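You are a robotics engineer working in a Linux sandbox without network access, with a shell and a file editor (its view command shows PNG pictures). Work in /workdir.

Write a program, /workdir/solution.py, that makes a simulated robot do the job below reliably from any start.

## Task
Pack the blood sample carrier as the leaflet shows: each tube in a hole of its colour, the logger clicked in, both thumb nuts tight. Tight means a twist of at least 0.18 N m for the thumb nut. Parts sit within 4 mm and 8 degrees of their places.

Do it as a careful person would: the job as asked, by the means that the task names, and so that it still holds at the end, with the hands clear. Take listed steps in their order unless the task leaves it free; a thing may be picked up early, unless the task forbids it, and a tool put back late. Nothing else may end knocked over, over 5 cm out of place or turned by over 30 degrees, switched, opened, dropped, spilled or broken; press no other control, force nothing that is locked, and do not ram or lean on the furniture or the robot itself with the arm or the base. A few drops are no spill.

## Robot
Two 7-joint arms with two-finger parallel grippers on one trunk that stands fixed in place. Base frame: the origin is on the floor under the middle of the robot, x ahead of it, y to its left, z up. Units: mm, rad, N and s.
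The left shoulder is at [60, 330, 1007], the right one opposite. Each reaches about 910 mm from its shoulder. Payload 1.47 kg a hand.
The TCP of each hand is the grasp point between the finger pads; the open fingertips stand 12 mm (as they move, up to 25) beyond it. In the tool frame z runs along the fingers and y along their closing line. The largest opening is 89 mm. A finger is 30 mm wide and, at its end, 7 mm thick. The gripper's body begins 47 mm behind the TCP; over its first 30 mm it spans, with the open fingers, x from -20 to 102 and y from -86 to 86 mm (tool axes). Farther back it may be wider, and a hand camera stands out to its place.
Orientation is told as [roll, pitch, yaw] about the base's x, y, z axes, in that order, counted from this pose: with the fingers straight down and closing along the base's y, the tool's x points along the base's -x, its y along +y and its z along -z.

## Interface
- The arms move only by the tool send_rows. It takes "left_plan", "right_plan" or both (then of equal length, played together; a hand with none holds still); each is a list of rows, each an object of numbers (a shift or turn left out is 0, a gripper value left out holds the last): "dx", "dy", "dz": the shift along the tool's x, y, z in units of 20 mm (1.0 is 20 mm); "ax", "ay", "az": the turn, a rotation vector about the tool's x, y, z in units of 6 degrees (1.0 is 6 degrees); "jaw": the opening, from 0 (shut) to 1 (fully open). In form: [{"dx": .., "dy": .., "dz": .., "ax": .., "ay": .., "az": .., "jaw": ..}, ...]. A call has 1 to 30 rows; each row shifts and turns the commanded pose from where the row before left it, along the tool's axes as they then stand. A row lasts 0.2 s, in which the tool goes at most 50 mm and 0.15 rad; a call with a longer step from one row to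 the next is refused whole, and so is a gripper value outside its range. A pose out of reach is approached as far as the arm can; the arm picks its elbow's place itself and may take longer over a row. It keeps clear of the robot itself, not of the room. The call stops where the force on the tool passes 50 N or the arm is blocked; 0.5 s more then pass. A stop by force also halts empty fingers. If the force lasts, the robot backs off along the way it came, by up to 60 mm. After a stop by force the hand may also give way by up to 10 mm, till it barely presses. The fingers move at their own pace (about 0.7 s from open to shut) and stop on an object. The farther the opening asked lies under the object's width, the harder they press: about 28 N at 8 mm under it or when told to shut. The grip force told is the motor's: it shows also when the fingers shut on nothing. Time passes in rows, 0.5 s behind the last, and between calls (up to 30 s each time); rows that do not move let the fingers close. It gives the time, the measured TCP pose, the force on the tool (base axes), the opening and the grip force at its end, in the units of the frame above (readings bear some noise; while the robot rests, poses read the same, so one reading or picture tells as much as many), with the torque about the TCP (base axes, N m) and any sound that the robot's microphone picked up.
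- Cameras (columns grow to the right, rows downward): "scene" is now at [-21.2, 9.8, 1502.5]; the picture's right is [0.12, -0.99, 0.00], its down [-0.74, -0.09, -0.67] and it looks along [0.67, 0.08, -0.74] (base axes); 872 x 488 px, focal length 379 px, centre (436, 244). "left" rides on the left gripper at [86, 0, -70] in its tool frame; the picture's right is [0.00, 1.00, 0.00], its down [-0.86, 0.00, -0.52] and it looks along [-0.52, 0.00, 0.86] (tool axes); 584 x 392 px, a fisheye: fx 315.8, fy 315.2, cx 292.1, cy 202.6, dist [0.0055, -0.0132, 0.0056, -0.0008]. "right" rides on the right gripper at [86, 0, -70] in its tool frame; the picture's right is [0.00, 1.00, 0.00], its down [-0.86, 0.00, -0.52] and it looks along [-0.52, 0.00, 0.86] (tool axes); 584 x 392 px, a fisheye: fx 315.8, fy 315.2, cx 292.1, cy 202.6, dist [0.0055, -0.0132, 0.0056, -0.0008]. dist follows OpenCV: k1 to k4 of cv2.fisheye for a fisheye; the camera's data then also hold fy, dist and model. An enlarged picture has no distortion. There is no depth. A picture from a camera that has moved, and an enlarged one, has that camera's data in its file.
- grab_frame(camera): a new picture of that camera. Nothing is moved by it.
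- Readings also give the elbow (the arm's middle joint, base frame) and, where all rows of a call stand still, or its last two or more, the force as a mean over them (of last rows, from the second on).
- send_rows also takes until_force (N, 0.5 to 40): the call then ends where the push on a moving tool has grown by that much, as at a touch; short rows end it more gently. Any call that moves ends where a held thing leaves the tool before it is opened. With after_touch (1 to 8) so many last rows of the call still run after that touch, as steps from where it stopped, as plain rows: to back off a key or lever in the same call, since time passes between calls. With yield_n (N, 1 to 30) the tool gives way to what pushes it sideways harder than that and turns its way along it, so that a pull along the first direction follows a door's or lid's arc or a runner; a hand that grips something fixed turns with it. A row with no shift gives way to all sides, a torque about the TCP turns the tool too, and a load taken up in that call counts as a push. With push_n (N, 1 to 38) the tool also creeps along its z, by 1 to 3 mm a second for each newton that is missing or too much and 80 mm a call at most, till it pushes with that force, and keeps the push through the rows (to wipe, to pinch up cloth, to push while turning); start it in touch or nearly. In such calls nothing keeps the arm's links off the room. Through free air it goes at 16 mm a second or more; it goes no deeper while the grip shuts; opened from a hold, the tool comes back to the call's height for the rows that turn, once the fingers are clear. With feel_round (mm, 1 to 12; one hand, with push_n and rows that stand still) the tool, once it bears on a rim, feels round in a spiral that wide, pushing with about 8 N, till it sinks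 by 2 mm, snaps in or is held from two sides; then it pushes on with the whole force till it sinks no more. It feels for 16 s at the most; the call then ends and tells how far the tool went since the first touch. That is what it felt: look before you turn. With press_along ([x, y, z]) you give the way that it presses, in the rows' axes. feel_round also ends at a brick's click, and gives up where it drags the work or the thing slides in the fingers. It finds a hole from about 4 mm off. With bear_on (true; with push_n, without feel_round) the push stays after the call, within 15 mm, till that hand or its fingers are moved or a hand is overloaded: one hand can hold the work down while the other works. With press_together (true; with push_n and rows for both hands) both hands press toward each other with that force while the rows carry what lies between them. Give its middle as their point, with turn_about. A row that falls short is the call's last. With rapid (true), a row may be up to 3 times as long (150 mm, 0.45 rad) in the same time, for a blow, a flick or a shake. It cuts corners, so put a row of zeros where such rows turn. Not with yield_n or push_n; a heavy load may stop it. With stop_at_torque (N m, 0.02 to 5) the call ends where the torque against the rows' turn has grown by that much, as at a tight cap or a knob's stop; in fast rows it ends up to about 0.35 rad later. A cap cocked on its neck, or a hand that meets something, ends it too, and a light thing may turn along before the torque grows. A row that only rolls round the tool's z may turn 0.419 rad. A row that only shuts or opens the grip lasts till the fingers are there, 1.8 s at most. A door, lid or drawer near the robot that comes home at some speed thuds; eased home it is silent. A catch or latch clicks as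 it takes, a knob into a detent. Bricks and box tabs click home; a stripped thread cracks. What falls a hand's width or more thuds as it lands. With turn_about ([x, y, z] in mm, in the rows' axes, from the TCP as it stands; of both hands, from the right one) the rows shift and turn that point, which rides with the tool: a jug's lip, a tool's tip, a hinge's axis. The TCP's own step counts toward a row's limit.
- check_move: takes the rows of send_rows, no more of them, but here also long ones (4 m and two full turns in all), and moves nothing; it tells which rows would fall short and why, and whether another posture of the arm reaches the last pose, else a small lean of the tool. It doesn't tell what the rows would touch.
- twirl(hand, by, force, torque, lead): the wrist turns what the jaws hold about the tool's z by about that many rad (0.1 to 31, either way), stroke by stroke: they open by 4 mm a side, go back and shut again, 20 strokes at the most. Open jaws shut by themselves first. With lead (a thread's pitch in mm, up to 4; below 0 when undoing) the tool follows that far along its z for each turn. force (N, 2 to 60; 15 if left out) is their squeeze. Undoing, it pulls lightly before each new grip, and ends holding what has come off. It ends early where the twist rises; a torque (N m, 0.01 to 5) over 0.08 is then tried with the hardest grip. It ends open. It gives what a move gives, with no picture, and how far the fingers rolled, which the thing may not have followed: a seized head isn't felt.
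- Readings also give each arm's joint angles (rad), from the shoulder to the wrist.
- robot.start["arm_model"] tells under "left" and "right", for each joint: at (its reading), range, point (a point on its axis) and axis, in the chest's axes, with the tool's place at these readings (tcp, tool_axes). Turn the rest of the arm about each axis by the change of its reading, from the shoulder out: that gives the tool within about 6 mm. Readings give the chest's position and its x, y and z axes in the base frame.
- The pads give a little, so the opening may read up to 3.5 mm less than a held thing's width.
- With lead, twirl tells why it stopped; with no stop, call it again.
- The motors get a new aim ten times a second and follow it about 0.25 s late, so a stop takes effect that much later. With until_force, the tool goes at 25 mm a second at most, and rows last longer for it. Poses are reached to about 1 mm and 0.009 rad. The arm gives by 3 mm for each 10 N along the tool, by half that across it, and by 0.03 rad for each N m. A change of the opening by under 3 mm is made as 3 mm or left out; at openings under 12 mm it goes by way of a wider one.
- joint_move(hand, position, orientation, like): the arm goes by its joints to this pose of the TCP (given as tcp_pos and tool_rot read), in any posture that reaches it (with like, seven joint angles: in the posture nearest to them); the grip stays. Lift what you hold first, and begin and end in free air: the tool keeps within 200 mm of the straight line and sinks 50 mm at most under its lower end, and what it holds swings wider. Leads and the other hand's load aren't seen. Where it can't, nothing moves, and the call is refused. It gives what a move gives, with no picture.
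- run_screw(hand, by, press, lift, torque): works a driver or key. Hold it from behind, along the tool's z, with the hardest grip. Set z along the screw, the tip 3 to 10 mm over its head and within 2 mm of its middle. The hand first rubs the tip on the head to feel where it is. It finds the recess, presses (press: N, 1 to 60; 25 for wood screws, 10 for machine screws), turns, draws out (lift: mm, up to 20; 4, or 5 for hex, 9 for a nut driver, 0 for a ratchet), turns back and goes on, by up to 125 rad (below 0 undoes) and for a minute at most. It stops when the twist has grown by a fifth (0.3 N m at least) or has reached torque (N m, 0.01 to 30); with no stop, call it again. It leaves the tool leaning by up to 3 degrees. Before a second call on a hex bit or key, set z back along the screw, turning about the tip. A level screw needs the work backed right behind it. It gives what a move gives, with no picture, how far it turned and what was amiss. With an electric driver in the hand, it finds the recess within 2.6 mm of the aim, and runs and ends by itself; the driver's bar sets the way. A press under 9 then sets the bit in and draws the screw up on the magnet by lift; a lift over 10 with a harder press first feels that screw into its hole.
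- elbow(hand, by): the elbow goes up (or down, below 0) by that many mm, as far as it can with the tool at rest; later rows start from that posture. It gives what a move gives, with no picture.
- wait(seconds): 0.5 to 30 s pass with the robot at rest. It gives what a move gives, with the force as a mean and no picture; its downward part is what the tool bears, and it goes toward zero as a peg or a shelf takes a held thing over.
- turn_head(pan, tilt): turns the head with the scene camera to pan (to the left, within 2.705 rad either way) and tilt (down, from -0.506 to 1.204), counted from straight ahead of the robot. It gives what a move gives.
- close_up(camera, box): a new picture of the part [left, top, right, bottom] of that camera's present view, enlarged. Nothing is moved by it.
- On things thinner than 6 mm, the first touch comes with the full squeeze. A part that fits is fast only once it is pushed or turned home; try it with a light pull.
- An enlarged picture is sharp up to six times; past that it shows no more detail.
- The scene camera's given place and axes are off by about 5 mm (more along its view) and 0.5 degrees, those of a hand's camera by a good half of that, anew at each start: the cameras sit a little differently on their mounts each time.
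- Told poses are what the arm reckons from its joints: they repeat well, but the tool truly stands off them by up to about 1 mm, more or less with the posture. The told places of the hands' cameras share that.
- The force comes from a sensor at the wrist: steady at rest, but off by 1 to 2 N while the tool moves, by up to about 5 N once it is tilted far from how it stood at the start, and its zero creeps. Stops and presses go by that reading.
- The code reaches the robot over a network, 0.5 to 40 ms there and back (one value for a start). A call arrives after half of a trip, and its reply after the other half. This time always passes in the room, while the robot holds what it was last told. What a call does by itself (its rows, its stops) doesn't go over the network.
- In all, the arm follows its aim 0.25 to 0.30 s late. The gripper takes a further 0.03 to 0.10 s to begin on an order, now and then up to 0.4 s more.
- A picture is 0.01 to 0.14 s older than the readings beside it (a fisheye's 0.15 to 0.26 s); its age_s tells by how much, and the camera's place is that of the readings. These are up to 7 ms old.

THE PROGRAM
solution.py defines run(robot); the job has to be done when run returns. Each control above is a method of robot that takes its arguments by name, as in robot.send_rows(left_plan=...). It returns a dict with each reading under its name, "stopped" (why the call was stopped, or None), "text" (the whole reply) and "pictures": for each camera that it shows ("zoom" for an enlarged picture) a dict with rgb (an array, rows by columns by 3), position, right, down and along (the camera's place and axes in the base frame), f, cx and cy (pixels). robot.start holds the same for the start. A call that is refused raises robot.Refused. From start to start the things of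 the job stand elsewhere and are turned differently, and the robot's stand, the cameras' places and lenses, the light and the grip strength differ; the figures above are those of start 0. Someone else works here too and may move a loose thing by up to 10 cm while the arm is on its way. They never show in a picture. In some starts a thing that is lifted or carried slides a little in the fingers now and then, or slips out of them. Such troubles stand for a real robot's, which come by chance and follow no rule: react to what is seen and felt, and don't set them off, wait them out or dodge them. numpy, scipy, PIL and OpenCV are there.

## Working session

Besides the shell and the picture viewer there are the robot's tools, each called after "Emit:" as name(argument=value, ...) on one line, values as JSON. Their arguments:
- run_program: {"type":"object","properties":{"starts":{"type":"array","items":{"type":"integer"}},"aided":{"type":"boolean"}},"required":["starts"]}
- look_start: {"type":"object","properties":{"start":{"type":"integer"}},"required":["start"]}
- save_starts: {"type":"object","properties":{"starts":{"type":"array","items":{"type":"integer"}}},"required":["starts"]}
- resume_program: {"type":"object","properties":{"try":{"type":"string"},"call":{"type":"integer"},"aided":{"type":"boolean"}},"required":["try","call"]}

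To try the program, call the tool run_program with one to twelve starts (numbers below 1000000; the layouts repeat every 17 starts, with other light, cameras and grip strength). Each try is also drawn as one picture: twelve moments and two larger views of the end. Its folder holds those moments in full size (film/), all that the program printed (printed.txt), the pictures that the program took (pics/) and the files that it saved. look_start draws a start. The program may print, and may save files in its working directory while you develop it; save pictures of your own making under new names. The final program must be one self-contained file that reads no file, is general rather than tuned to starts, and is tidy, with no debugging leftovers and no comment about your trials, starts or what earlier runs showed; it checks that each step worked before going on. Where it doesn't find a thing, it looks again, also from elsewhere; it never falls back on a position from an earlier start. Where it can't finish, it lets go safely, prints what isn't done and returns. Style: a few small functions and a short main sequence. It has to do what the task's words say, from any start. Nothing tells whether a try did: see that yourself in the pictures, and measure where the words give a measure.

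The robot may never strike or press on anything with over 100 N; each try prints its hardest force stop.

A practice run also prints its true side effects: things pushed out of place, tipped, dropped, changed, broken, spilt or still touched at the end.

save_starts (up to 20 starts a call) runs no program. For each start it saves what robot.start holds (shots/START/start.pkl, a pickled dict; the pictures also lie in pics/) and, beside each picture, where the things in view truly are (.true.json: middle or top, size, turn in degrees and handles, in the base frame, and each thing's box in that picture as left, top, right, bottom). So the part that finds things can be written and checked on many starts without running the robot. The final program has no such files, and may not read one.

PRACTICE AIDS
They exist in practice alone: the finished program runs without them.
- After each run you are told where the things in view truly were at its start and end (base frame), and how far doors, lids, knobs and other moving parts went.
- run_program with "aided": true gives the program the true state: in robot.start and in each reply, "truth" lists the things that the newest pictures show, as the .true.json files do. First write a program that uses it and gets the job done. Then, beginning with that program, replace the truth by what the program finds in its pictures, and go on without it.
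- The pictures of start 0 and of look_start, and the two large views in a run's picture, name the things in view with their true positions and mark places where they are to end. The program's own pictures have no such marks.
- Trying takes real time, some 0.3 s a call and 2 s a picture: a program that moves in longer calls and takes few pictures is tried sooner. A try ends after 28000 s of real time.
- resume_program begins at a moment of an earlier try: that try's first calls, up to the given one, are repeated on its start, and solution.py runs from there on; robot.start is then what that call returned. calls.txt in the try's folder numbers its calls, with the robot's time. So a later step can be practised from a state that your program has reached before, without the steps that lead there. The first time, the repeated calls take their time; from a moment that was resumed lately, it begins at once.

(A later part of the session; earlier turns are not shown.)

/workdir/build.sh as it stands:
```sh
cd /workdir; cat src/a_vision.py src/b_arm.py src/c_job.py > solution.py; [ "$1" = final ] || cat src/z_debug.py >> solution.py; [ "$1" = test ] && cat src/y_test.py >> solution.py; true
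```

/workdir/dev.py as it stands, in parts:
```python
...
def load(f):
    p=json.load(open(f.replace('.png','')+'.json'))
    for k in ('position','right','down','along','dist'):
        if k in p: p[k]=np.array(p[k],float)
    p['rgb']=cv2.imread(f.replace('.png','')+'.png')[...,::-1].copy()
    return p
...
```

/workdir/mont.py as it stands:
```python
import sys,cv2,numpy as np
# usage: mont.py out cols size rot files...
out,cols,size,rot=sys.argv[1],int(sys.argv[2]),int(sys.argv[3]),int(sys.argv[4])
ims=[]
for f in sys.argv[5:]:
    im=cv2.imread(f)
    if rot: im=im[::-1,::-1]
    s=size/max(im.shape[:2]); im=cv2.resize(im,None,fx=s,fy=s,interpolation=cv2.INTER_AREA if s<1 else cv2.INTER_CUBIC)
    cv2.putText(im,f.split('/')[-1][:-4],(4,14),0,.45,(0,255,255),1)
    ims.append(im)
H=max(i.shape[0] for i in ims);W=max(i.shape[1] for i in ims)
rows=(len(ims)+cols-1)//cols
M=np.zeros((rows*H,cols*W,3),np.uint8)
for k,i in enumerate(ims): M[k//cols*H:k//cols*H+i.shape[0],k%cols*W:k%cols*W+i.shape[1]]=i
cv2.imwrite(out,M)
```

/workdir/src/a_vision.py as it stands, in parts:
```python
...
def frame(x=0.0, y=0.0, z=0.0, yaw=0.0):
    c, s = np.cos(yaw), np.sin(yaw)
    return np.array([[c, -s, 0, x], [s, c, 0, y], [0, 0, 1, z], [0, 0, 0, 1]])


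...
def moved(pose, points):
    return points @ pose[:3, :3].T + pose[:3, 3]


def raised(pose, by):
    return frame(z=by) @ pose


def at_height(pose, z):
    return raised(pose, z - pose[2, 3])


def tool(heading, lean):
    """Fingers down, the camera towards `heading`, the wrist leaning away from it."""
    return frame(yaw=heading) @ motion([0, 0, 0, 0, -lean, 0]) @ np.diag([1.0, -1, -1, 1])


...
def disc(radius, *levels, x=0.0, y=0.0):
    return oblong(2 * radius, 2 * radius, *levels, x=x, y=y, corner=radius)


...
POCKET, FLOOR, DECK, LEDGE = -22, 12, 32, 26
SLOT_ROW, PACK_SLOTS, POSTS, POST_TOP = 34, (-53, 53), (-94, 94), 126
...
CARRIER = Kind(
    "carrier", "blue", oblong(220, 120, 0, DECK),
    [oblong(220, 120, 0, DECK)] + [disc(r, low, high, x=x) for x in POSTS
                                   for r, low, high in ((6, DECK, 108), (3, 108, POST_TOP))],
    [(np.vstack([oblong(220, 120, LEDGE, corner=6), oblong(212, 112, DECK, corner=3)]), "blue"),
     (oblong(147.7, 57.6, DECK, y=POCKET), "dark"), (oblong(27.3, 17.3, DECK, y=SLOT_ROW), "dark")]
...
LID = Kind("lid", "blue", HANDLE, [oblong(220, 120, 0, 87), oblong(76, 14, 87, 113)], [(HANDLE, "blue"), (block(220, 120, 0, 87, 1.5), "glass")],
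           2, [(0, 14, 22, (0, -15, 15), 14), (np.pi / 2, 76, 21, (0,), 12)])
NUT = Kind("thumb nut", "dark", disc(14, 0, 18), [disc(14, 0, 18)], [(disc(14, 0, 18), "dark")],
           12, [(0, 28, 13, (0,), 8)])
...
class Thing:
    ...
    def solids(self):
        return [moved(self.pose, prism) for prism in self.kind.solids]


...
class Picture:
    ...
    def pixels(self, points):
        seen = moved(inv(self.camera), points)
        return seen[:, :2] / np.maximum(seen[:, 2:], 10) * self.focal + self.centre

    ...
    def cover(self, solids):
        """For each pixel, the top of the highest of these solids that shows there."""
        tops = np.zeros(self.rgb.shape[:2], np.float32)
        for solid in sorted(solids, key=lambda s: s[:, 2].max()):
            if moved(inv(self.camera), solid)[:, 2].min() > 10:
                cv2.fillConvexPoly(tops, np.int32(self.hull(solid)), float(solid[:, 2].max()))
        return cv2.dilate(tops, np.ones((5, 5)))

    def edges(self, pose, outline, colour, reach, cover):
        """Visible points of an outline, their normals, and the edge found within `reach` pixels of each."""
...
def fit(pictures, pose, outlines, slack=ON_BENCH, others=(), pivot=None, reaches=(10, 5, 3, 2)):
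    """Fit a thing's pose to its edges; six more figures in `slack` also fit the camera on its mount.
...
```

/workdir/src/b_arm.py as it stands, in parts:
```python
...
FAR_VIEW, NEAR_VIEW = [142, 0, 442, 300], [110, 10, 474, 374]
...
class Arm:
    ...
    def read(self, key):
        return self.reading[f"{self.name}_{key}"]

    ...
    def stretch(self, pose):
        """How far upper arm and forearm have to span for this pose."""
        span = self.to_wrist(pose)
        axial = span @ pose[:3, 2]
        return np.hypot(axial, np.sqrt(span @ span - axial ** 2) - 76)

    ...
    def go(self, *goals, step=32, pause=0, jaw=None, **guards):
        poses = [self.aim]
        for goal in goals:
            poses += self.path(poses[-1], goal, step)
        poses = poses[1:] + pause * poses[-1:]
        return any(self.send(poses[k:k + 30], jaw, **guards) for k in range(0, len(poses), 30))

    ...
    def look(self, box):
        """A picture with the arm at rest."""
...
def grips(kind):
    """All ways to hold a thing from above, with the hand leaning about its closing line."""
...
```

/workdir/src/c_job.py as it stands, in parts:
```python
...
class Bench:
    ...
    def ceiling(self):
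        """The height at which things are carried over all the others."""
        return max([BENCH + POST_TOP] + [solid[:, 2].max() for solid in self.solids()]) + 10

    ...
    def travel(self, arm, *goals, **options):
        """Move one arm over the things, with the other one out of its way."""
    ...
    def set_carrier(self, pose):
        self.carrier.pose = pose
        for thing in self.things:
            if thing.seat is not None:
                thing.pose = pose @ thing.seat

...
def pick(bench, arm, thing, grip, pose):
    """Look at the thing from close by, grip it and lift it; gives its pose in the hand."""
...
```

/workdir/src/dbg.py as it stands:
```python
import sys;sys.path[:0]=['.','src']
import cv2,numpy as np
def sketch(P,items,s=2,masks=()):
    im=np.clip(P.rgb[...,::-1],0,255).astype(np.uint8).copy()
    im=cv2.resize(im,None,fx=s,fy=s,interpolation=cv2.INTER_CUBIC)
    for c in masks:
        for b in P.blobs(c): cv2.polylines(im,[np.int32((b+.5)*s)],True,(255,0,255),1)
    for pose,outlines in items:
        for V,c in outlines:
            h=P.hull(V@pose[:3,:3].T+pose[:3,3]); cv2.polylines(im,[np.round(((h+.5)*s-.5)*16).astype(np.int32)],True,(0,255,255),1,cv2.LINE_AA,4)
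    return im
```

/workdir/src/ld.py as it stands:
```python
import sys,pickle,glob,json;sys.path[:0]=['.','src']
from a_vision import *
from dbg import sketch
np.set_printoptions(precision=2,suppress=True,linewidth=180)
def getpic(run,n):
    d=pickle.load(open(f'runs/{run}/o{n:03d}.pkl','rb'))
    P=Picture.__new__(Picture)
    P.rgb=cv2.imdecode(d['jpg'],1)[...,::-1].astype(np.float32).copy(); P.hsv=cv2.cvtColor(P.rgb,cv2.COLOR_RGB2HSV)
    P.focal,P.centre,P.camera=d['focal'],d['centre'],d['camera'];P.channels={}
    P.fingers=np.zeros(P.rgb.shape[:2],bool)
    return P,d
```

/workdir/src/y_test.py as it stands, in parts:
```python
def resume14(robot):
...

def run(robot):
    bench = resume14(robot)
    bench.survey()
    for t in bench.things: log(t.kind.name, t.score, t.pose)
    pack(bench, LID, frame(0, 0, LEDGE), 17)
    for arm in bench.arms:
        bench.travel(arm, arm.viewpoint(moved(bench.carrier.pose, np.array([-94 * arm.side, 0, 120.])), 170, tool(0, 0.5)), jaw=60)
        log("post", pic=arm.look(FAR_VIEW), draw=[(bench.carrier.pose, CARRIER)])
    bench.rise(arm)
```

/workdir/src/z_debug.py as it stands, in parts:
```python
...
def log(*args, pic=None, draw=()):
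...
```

```bash
cd /workdir; grep -v "tube\|pack" runs/018_start14/log.txt; cat runs/018_start14/printed.txt; ls runs/018_start14/o*.jpg; python3 mont.py m.png 3 500 0 runs/018_start14/o00*.jpg; tail -12 runs/018_start14/calls.txt
```

```text
carrier 0.00 <674.9 87.8 738.7|-0.0 -0.0 -91.9> 
rack 0.00 <652.9 88.5 750.7|-0.0 -0.0 -91.9> 
logger 0.00 <708.9 86.7 750.7|-0.0 -0.0 -91.9> 
lid 0.83 <662.4 -156.2 739.7|0.0 -0.0 91.5> 
thumb nut 0.89 <781.4 113.8 738.7|-0.0 -0.0 -2.3> 
thumb nut 0.78 <606.8 -310.0 739.7|-0.0 0.0 2.8> 
== lid right 2.00 width 76 lean 25.00 drop 0 
  at lid 0.65 0.83 <662.4 -155.6 739.7|0.0 0.0 -88.5> #1
  gripped 76.00 27.00 <0.1 -0.5 -0.2|0.1 0.1 0.1> 
  held 0.79 0.52 <-1.1 -0.2 1.2|0.1 0.5 0.1> carrier 0.00 0.00 <674.9 87.8 739.7|-0.0 -0.0 -91.9> #2
    error [-0.6 1.2 -0.3] [-0.000 -0.001 0.003] 
    error [0.4 0.1 0.0] [-0.000 -0.001 0.003] 
    error [0.4 0.4 0.4] [-0.000 -0.001 0.003] 
    gap 13.07 [0.5 -0.2 13.1] [-0.1, -0.2, -3.4] 
    gap -0.32 [1.4 0.0 -0.3] [-0.7, -0.1, -2.0] 
  placed 0.92 0.84 <-0.2 1.6 -0.6|0.6 0.1 -0.1> #3
post #4
post #5
runs/018_start14/o001.jpg
runs/018_start14/o002.jpg
runs/018_start14/o003.jpg
runs/018_start14/o004.jpg
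runs/018_start14/o005.jpg
416 547.8 s send_rows
417 548.6 s send_rows
418 551.4 s send_rows
419 552.3 s send_rows
420 552.4 s close_up
421 553.1 s send_rows
422 555.9 s send_rows
423 556.7 s send_rows
424 561.3 s send_rows
425 563.0 s send_rows
426 563.1 s close_up
427 563.9 s send_rows
```

View /workdir/m.png

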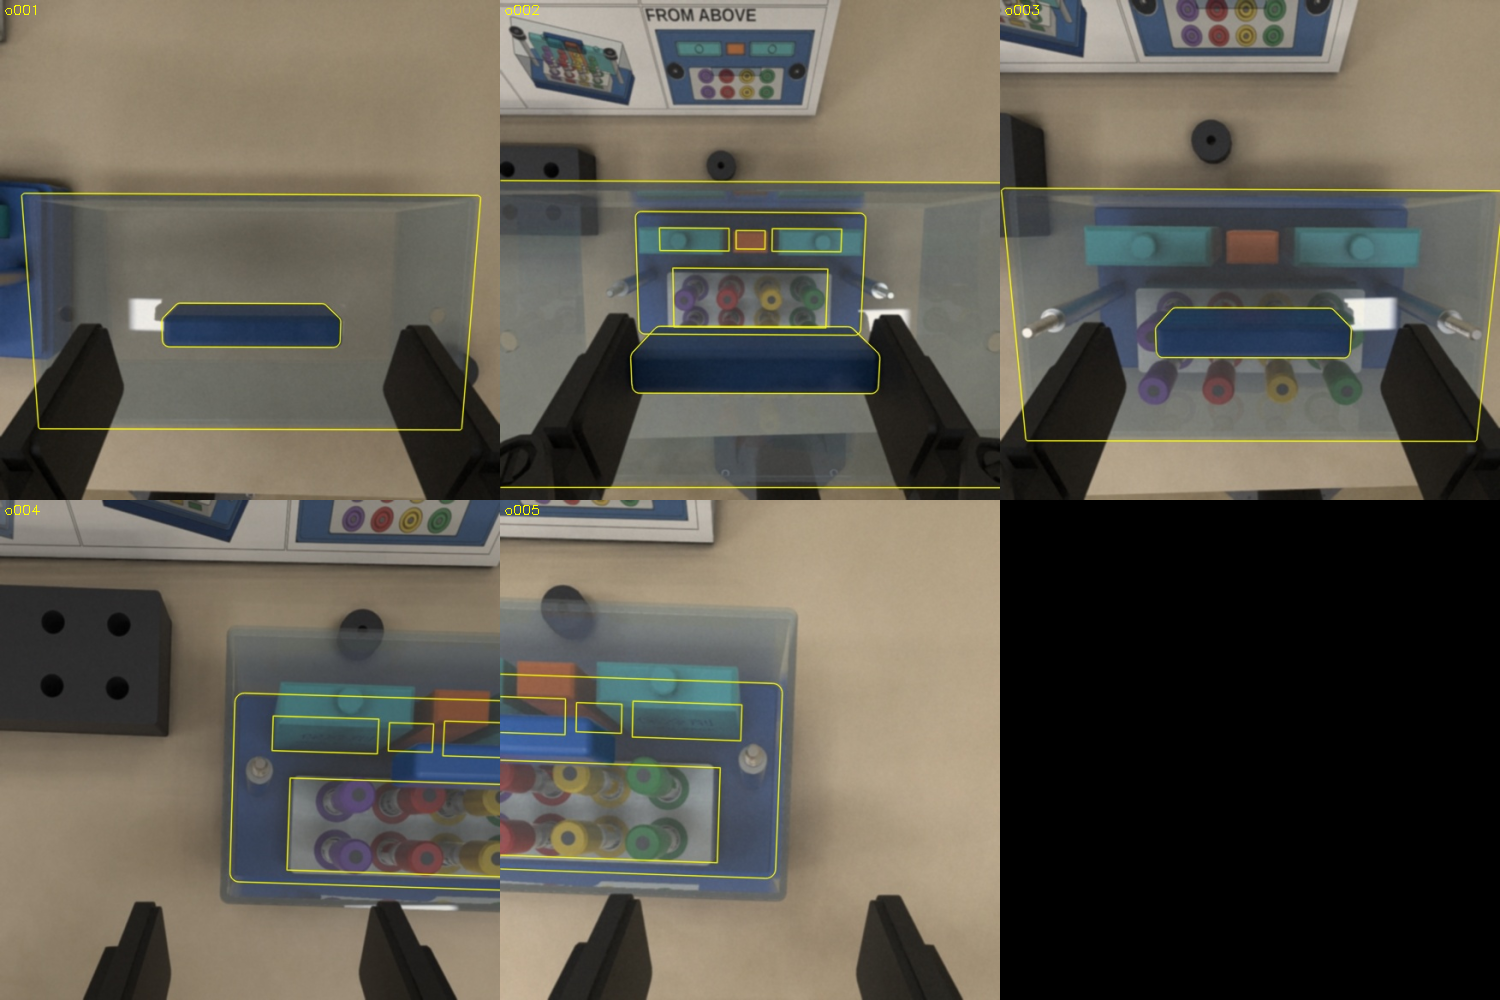

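```bash
cd /workdir; python3 - <<'E'
s=open('src/y_test.py').read()
s=s[:s.index('def run(robot)')]+'''
def run(robot):
    bench = resume14(robot)
    bench.things.append(Thing(LID, None, seat=frame(0, 0, LEDGE))); bench.set_carrier(bench.carrier.pose)
    L, R = bench.arms
    L.balance = None
    nut = Thing(NUT, frame(606.8, -310, 739.7)); bench.things.append(nut)
    bench.travel(R, frame(590, -400, 1160) @ tool(0, 0.36), jaw=89); R.look(FAR_VIEW)
    grip = [g for g in grips(NUT) if abs(g.pose[2, 2] + 1) < 1e-6][0]
    held = pick(bench, R, nut, grip, nut.pose)
    goal = at_height(bench.carrier.pose, R.bench) @ frame(94, 0, POST_TOP); goal = frame(*goal[:3, 3], 0.4)
    R.go(at_height(goal, bench.ceiling() + 10) @ inv(held))
    picture, hand = R.look(NEAR_VIEW), R.pose()
    pose, s, v, _ = fit([picture], hand @ held, NUT.outlines, (1, 0.3, 1, 0.003, 0.02, 0.01), pivot=hand, reaches=(20, 10, 5, 3, 2))
    carrier, cs, cv, _ = fit([picture], at_height(bench.carrier.pose, R.bench), CARRIER.outlines, (3, 3, 0.1, 1e-4, 1e-4, 0.03), [x for t in bench.things if t.seat is not None and t.kind is not LID for x in t.solids()])
    log("held", s, v, inv(hand) @ pose @ inv(held), "carrier", cs, cv, carrier, pic=picture, draw=[(pose, NUT), (carrier, CARRIER)])
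    target = goal @ inv(held)
    for height in (10, 7, 4, 2):
        R.go(raised(target, height), step=8, pause=1)
        error = raised(goal, height)[:3, 3] - (R.pose() @ held)[:3, 3]
        target = frame(*0.6 * error) @ target
        log("    error", error)
    log("pic", pic=R.look(NEAR_VIEW))
    R.go(raised(target, -16), step=1.5, until_force=4)
    log("down", (R.pose() @ held)[:3, 3] - goal[:3, 3], R.read("ft_force"), R.read("moment"))
    log("pic", pic=R.look(NEAR_VIEW))
    for k in range(3):
        R.reading = robot.twirl(hand="right", by=12.5, lead=1.0, torque=0.25)
        log([l for l in R.reading["text"].split("\\n") if l.split(":")[0] not in robot.start], R.reading["stopped"], R.reading["t"])
        log("twirl", (R.pose() @ held)[:3, 3] - goal[:3, 3], R.read("ft_force"), R.read("moment"), R.read("width"))
        R.aim = R.pose()
        log("pic", pic=R.look(NEAR_VIEW))
'''
open('src/y_test.py','w').write(s)
E
sh build.sh test
```

```text
(no output)
```

Emit:
resume_program(try="018_start14", call=427)

```text
start 14: the program ran to its end; ended at 755 s after 37 calls; force stops 0; side effects: none; picture: runs/019_start14/film.png
truly, at the start (base frame, mm): sample carrier middle [675.0, 87.0, 803.0], turned -92.0 degrees; white tube rack middle [640.0, 327.0, 761.0], turned 63.0 degrees; carrier lid middle [663.0, -157.0, 796.0], turned -88.0 degrees; purple sample tube middle [741.0, 307.0, 788.0], turned -92.0 degrees; purple sample tube middle [777.0, 265.0, 788.0], turned -92.0 degrees; red sample tube middle [744.0, 387.0, 788.0], turned -42.0 degrees; red sample tube middle [780.0, 345.0, 788.0], turned -42.0 degrees; yellow sample tube middle [739.0, 267.0, 788.0], turned -117.0 degrees; yellow sample tube middle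 [782.0, 385.0, 788.0], turned -117.0 degrees; green sample tube middle [742.0, 347.0, 788.0], turned -67.0 degrees; green sample tube middle [779.0, 305.0, 788.0], turned -67.0 degrees; cool pack middle [549.0, -16.0, 784.0], turned -153.0 degrees; cool pack middle [547.0, -123.0, 784.0], turned 106.0 degrees; temperature logger middle [525.0, 61.0, 782.0], turned -111.0 degrees; thumb nut middle [781.0, 113.0, 749.0], turned -143.0 degrees; thumb nut middle [607.0, -311.0, 749.0], turned 23.0 degrees
truly, at the end (base frame, mm): sample carrier middle [675.0, 87.0, 803.0], turned -92.0 degrees; white tube rack middle [652.0, 88.0, 773.0], turned -92.0 degrees; carrier lid middle [676.0, 87.0, 822.0], turned -92.0 degrees; purple sample tube middle [640.0, 137.0, 802.0], turned -94.0 degrees; purple sample tube middle [667.0, 136.0, 802.0], turned -67.0 degrees; red sample tube middle [667.0, 104.0, 802.0], turned -133.0 degrees; red sample tube middle [639.0, 105.0, 802.0], turned -49.0 degrees; yellow sample tube middle [666.0, 72.0, 802.0], turned 153.0 degrees; yellow sample tube middle [638.0, 73.0, 802.0], turned -112.0 degrees; green sample tube middle [665.0, 40.0, 802.0], turned -155.0 degrees; green sample tube middle [636.0, 41.0, 802.0], turned -67.0 degrees; cool pack middle [711.0, 139.0, 796.0], turned -92.0 degrees; cool pack middle [707.0, 33.0, 796.0], turned 88.0 degrees; temperature logger middle [709.0, 86.0, 794.0], turned 88.0 degrees; thumb nut middle [781.0, 113.0, 749.0], turned -143.0 degrees; thumb nut middle [672.0, -7.0, 860.0], turned 49.0 degrees
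```

```bash
cd /workdir; cat runs/019_start14/log.txt; cat runs/019_start14/printed.txt; python3 mont.py m.png 4 400 0 runs/019_start14/o00*.jpg; tail -22 runs/019_start14/calls.txt | tr '\n' ';'
```

```text
  at thumb nut 0.75 1.00 <606.6 -310.3 739.7|-0.0 0.0 0.0> #1
  at thumb nut 0.79 1.00 <607.3 -310.2 739.7|-0.0 0.0 0.0> #2
  gripped 27.60 24.10 <-0.6 -0.2 0.4|-0.0 -0.0 0.2> 
held 0.43 0.63 <-0.5 -0.1 0.2|0.0 -0.3 0.0> carrier 0.51 0.19 <676.8 87.7 739.7|-0.0 0.0 -92.0> #3
    error [-0.7 0.1 1.1] 
    error [0.3 -0.2 -0.2] 
    error [0.2 0.1 0.6] 
    error [-0.5 -0.2 0.1] 
pic #4
down [0.2 -0.3 -9.2] [0.4, 0.1, 0.3] [0.06, 0.01, 0.01] 
pic #5
['fingers rolled: 12.497', 'strokes: 6'] None 648.90 
twirl [-0.6 -0.2 -11.5] [-0.4, -0.2, -0.4] [0.04, -0.06, 0.01] 41.60 
pic #6
['fingers rolled: 12.497', 'strokes: 6'] None 701.10 
twirl [-1.0 -0.4 -12.7] [-0.4, -0.2, -0.4] [0.03, -0.06, 0.0] 41.20 
pic #7
['fingers rolled: 12.497', 'strokes: 6'] None 753.60 
twirl [-0.4 -0.9 -15.3] [-0.4, -0.3, -0.5] [0.05, -0.06, 0.01] 41.20 
pic #8
443 586.1 s send_rows;444 588.9 s send_rows;445 589.8 s send_rows;446 589.8 s close_up;447 591.3 s send_rows;448 592.2 s send_rows;449 593.2 s send_rows;450 594.1 s send_rows;451 595.1 s send_rows;452 595.1 s close_up;453 598.0 s send_rows;454 598.9 s send_rows;455 599.0 s close_up;456 648.9 s twirl;457 649.9 s send_rows;458 649.9 s close_up;459 701.1 s twirl;460 702.1 s send_rows;461 702.1 s close_up;462 753.6 s twirl;463 754.6 s send_rows;464 754.6 s close_up;
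```

View /workdir/m.png

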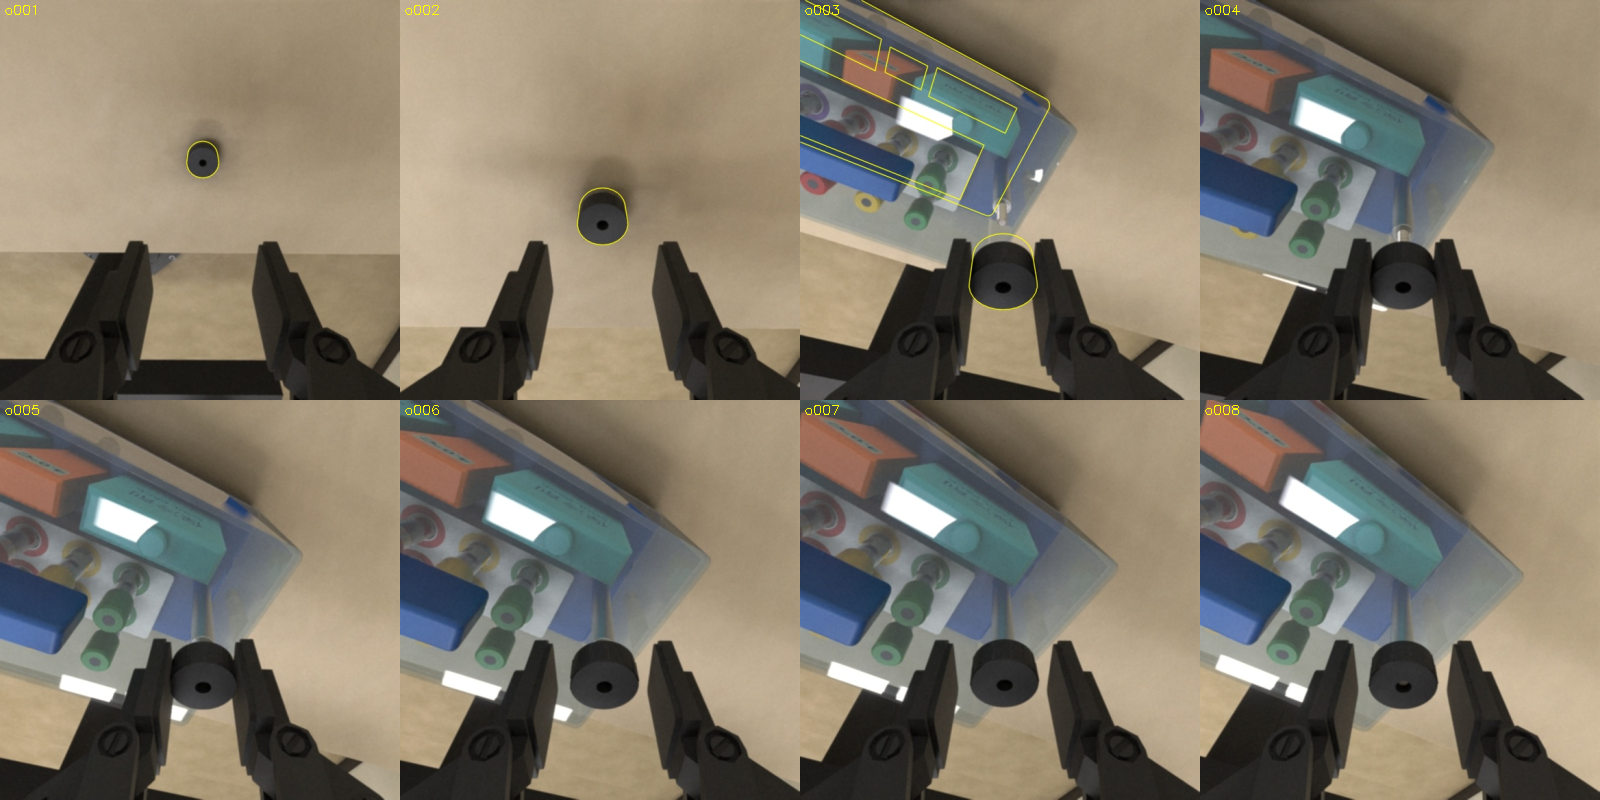

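```bash
cd /workdir; python3 - <<'E'
s=open('src/y_test.py').read()
s=s[:s.index('def run(robot)')]+'''
def run(robot):
    bench = resume14(robot)
    L, R = bench.arms
    R.balance = np.ones(3)
    for k in range(4):
        R.reading = robot.twirl(hand="right", by=3.2, lead=1.0, torque=0.25)
        log([l for l in R.reading["text"].split("\\n") if l.split(":")[0] not in robot.start], R.reading["stopped"], R.reading["t"], [k for k in R.reading if k not in robot.start])
        log("twirl", R.pose(), R.read("ft_force"), R.read("moment"), R.read("width"))
        R.aim = R.pose()
    log("pic", pic=R.look(NEAR_VIEW))
'''
open('src/y_test.py','w').write(s)
E
sh build.sh test; cat > src/t3.py <<'E'
from ld import *
for run,ns in (('019_start14',(1,2)),):
  pics=[getpic(run,n) for n in ns]
  pose=pics[1][1]['draw'][0][0]; pics=[p for p,d in pics]
  for lo in (0,2,3,4,5,6):
    for r in (0.01,1,):
      o=np.vstack([disc(14,lo+r,18-r),disc(14-r,lo,18)])
      T,s,v,_=fit(pics,pose,[(o,'dark')],reaches=(10,5,3,2))
      es=[]
      for P in pics:
        pts,n,f,_=P.edges(T,o,'dark',3,P.cover([])); e=((P.pixels(moved(T,pts))-f)*n).sum(1); es+=list(e[np.isfinite(e)])
      print(lo,r,T[:3,3],round(s,2),np.percentile(es,[10,50,90]))
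P,d=getpic('019_start14',2);Q,d=getpic('019_start14',8)
f=lambda a:cv2.resize(np.clip(255*(a[...,::-1]/200)**.6,0,255).astype(np.uint8),None,fx=4,fy=4,interpolation=cv2.INTER_CUBIC)
cv2.imwrite('m.png',np.hstack([f(P.rgb[250:380,230:360]),f(Q.rgb[330:460,230:360])]))
E
python3 src/t3.py
```

```text
0 0.01 [ 607.18 -310.2   739.7 ] 0.78 [-1.   -0.03  2.23]
0 1 [ 606.31 -310.22  739.7 ] 0.8 [-0.78  0.2   2.67]
2 0.01 [ 606.95 -310.23  739.7 ] 0.73 [-0.71  0.37  2.74]
2 1 [ 606.25 -310.21  739.7 ] 0.95 [-0.83  0.16  0.58]
3 0.01 [ 606.6  -310.22  739.7 ] 0.84 [-0.67  0.47  1.36]
3 1 [ 606.42 -310.2   739.7 ] 0.96 [-0.98 -0.09  0.15]
4 0.01 [ 606.71 -310.23  739.7 ] 0.96 [-0.59  0.24  0.99]
4 1 [ 606.62 -310.2   739.7 ] 0.96 [-0.91 -0.38 -0.01]
5 0.01 [ 606.97 -310.19  739.7 ] 0.99 [-0.58  0.08  0.54]
5 1 [ 606.77 -310.24  739.7 ] 0.85 [-1.24 -0.57 -0.1 ]
6 0.01 [ 607.24 -310.18  739.7 ] 0.97 [-0.73 -0.15  0.26]
6 1 [ 606.56 -310.23  739.7 ] 0.71 [-2.55 -0.44 -0.1 ]
```

Emit:
resume_program(try="019_start14", call=464)

```text
start 14: the program ran to its end; ended at 803 s after 6 calls; force stops 0; side effects: none; picture: runs/020_start14/film.png
truly, at the start (base frame, mm): sample carrier middle [675.0, 87.0, 803.0], turned -92.0 degrees; white tube rack middle [640.0, 327.0, 761.0], turned 63.0 degrees; carrier lid middle [663.0, -157.0, 796.0], turned -88.0 degrees; purple sample tube middle [741.0, 307.0, 788.0], turned -92.0 degrees; purple sample tube middle [777.0, 265.0, 788.0], turned -92.0 degrees; red sample tube middle [744.0, 387.0, 788.0], turned -42.0 degrees; red sample tube middle [780.0, 345.0, 788.0], turned -42.0 degrees; yellow sample tube middle [739.0, 267.0, 788.0], turned -117.0 degrees; yellow sample tube middle [782.0, 385.0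, 788.0], turned -117.0 degrees; green sample tube middle [742.0, 347.0, 788.0], turned -67.0 degrees; green sample tube middle [779.0, 305.0, 788.0], turned -67.0 degrees; cool pack middle [549.0, -16.0, 784.0], turned -153.0 degrees; cool pack middle [547.0, -123.0, 784.0], turned 106.0 degrees; temperature logger middle [525.0, 61.0, 782.0], turned -111.0 degrees; thumb nut middle [781.0, 113.0, 749.0], turned -143.0 degrees; thumb nut middle [607.0, -311.0, 749.0], turned 23.0 degrees
truly, at the end (base frame, mm): sample carrier middle [675.0, 87.0, 803.0], turned -92.0 degrees; white tube rack middle [652.0, 88.0, 773.0], turned -92.0 degrees; carrier lid middle [676.0, 87.0, 822.0], turned -92.0 degrees; purple sample tube middle [639.0, 137.0, 802.0], turned -94.0 degrees; purple sample tube middle [667.0, 136.0, 802.0], turned -67.0 degrees; red sample tube middle [667.0, 104.0, 802.0], turned -133.0 degrees; red sample tube middle [639.0, 105.0, 802.0], turned -49.0 degrees; yellow sample tube middle [666.0, 72.0, 802.0], turned 153.0 degrees; yellow sample tube middle [638.0, 73.0, 802.0], turned -112.0 degrees; green sample tube middle [665.0, 40.0, 802.0], turned -155.0 degrees; green sample tube middle [636.0, 41.0, 802.0], turned -67.0 degrees; cool pack middle [711.0, 139.0, 796.0], turned -92.0 degrees; cool pack middle [707.0, 33.0, 796.0], turned 88.0 degrees; temperature logger middle [709.0, 86.0, 794.0], turned 88.0 degrees; thumb nut middle [781.0, 113.0, 749.0], turned -143.0 degrees; thumb nut middle [672.0, -7.0, 860.0], turned 20.0 degrees
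```

```bash
cd /workdir; cat runs/020_start14/log.txt runs/020_start14/printed.txt
```

```text
['left_mean force: [-0.05, 0.29, -0.13]', 'right_mean force: [-0.52, -0.37, -0.5]', 'fingers rolled: 0.175', 'strokes: 2'] the twist at the wrist rose to the torque asked for 766.70 ['left_mean force', 'right_mean force', 'fingers rolled', 'strokes'] 
twirl <672.1 -6.4 880.8|178.7 16.6 0.1> [-0.6, -0.3, -0.6] [0.05, -0.1, 0.0] 41.20 
['left_mean force: [-0.02, 0.25, -0.08]', 'right_mean force: [-0.33, -0.23, -0.53]', 'fingers rolled: 0.017', 'strokes: 2'] the twist at the wrist rose to the torque asked for 778.40 ['left_mean force', 'right_mean force', 'fingers rolled', 'strokes'] 
twirl <672.0 -6.6 880.8|179.3 11.9 -0.1> [-0.3, -0.3, -0.5] [0.04, -0.04, 0.0] 41.20 
['left_mean force: [-0.01, 0.21, -0.08]', 'right_mean force: [-0.37, -0.3, -0.47]', 'fingers rolled: 0.017', 'strokes: 2'] the twist at the wrist rose to the torque asked for 789.90 ['left_mean force', 'right_mean force', 'fingers rolled', 'strokes'] 
twirl <672.0 -6.6 880.7|179.6 10.8 -0.2> [-0.4, -0.4, -0.5] [0.07, -0.05, 0.01] 41.20 
['left_mean force: [-0.06, 0.23, -0.01]', 'right_mean force: [-0.32, -0.3, -0.47]', 'fingers rolled: 0.017', 'strokes: 2'] the twist at the wrist rose to the torque asked for 801.80 ['left_mean force', 'right_mean force', 'fingers rolled', 'strokes'] 
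twirl <672.0 -6.7 880.7|179.8 9.2 -0.4> [-0.3, -0.3, -0.5] [0.07, -0.05, 0.0] 41.20 
pic #1
```

View /workdir/m.png

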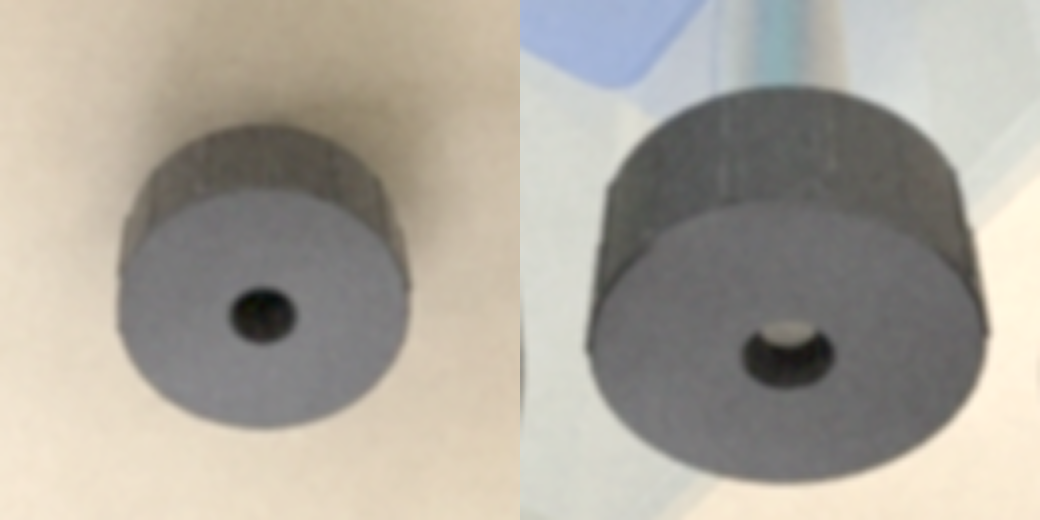

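```bash
cd /workdir; sed -i 's/NUT = Kind("thumb nut", "dark", disc(14, 0, 18), \[disc(14, 0, 18)\], \[(disc(14, 0, 18), "dark")\],/NUT = Kind("thumb nut", "dark", disc(14, 4, 18), [disc(14, 0, 18)], [(disc(13.9, 4.5, 18), "dark")],/' src/a_vision.py; cat kin.py | head -50; cat > src/t4.py <<'E'
import json,pickle,sys
exec(open('src/a_vision.py').read()+open('src/b_arm.py').read())
class R: pass
for n in range(17):
    r=R(); r.start=pickle.load(open(f'shots/{n}/start.pkl','rb'))
    arms=[Arm(r,'left'),Arm(r,'right')]
    th=json.load(open(f'shots/{n}/pics/000_scene.true.json'))['things']
    c=th[0]; C=frame(*c['centre'][:2],740,np.radians(c['yaw']))
    out=[]
    for x in POSTS:
        p=(C@frame(x,0,147))[:3,3]
        out.append(min((a.stretch(frame(*p)@tool(0,0)),a.name[0]) for a in arms))
    print(n,['%.0f%s'%o for o in out])
E
python3 src/t4.py
```

```text
import numpy as np, pickle
from scipy.spatial.transform import Rotation as Rot
from scipy.optimize import least_squares
from base import rpy2R
d=pickle.load(open('shots/0/start.pkl','rb'))
M=d['arm_model']
def fk(h,q,pts=False):
    m=M[h]; R=np.eye(3); t=np.zeros(3); P=[];A=[]
    for i in range(7):
        p=np.array(m['point'][i]); a=np.array(m['axis'][i]); a/=np.linalg.norm(a)
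        P.append(R@p+t); A.append(R@a)
        Ri=Rot.from_rotvec(a*(q[i]-m['at'][i])).as_matrix()
        t=t+R@(p-Ri@p); R=R@Ri
    tcp=R@np.array(m['tcp'])+t+[0,0,1007]; Rt=R@np.array(m['tool_axes']).T
    return (tcp,Rt,np.array(P),np.array(A)) if pts else (tcp,Rt)
if __name__=='__main__':
    np.set_printoptions(precision=2,suppress=True)
    for h in M:
        t,R,P,A=fk(h,np.zeros(7),True); print(h,t-[0,0,1007]);print(R);print(np.hstack([P,A]))
    print(fk('left',[-2.159, -1.213, 1.574, 1.107, 1.253, 1.719, 2.712]))
    print(fk('right',[2.306, -0.88, -1.751, 1.684, -0.696, 1.588, -2.454]))
0 ['648l', '657l']
1 ['664l', '589r']
2 ['548l', '713l']
3 ['637l', '628r']
4 ['588l', '588r']
5 ['611l', '647r']
6 ['588l', '620r']
7 ['655l', '582r']
8 ['581r', '508r']
9 ['557l', '676l']
10 ['689r', '593r']
11 ['628r', '569r']
12 ['575l', '591r']
13 ['642r', '603l']
14 ['574l', '629r']
15 ['696l', '605r']
16 ['631l', '665l']
```

```bash
cd /workdir; cp -r src src_v1; python3 - <<'E'
import pickle,numpy as np
d=pickle.load(open('shots/0/start.pkl','rb'))
for h in ('left','right'): print(d['arm_model'][h]['range'])
E
grep -v "^ *$" runs/019_start14/calls.txt | head -3; cat > src/t3.py <<'E'
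from ld import *
from dev import ortho
ims=[]
for run,n in (('017_start14',38),('017_start14',39),('019_start14',5)):
    P,d=getpic(run,n)
    ims.append(cv2.resize(np.clip(P.rgb[...,::-1]*1.3,0,255).astype(np.uint8),(500,500)))
P,d=getpic('019_start14',5)
C=frame(674.9,87.8,739.7,np.radians(-91.9))@frame(0,34,12)
U,V=np.meshgrid(np.arange(-15,15,.1),np.arange(90,40,-.1))
uv=P.pixels(moved(C,np.stack([U.ravel(),U.ravel()*0-8,V.ravel()],1))).astype(np.float32).reshape(*U.shape,2)
ims.append(cv2.remap(np.clip(P.rgb[...,::-1]*1.3,0,255).astype(np.uint8),uv[...,0],uv[...,1],1))
cv2.imwrite('m.png',np.hstack(ims))
E
python3 src/t3.py
```

```text
[[-3.05433, 3.05433], [-2.02458, 2.05949], [-3.05433, 3.05433], [-0.05236, 3.15905], [-3.05433, 3.05433], [-1.65806, 3.10669], [-3.05433, 3.05433]]
[[-3.05433, 3.05433], [-2.02458, 2.05949], [-3.05433, 3.05433], [-0.05236, 3.15905], [-3.05433, 3.05433], [-1.65806, 3.10669], [-3.05433, 3.05433]]
1 6.7 s send_rows
2 10.2 s send_rows
3 14.7 s joint_move
```

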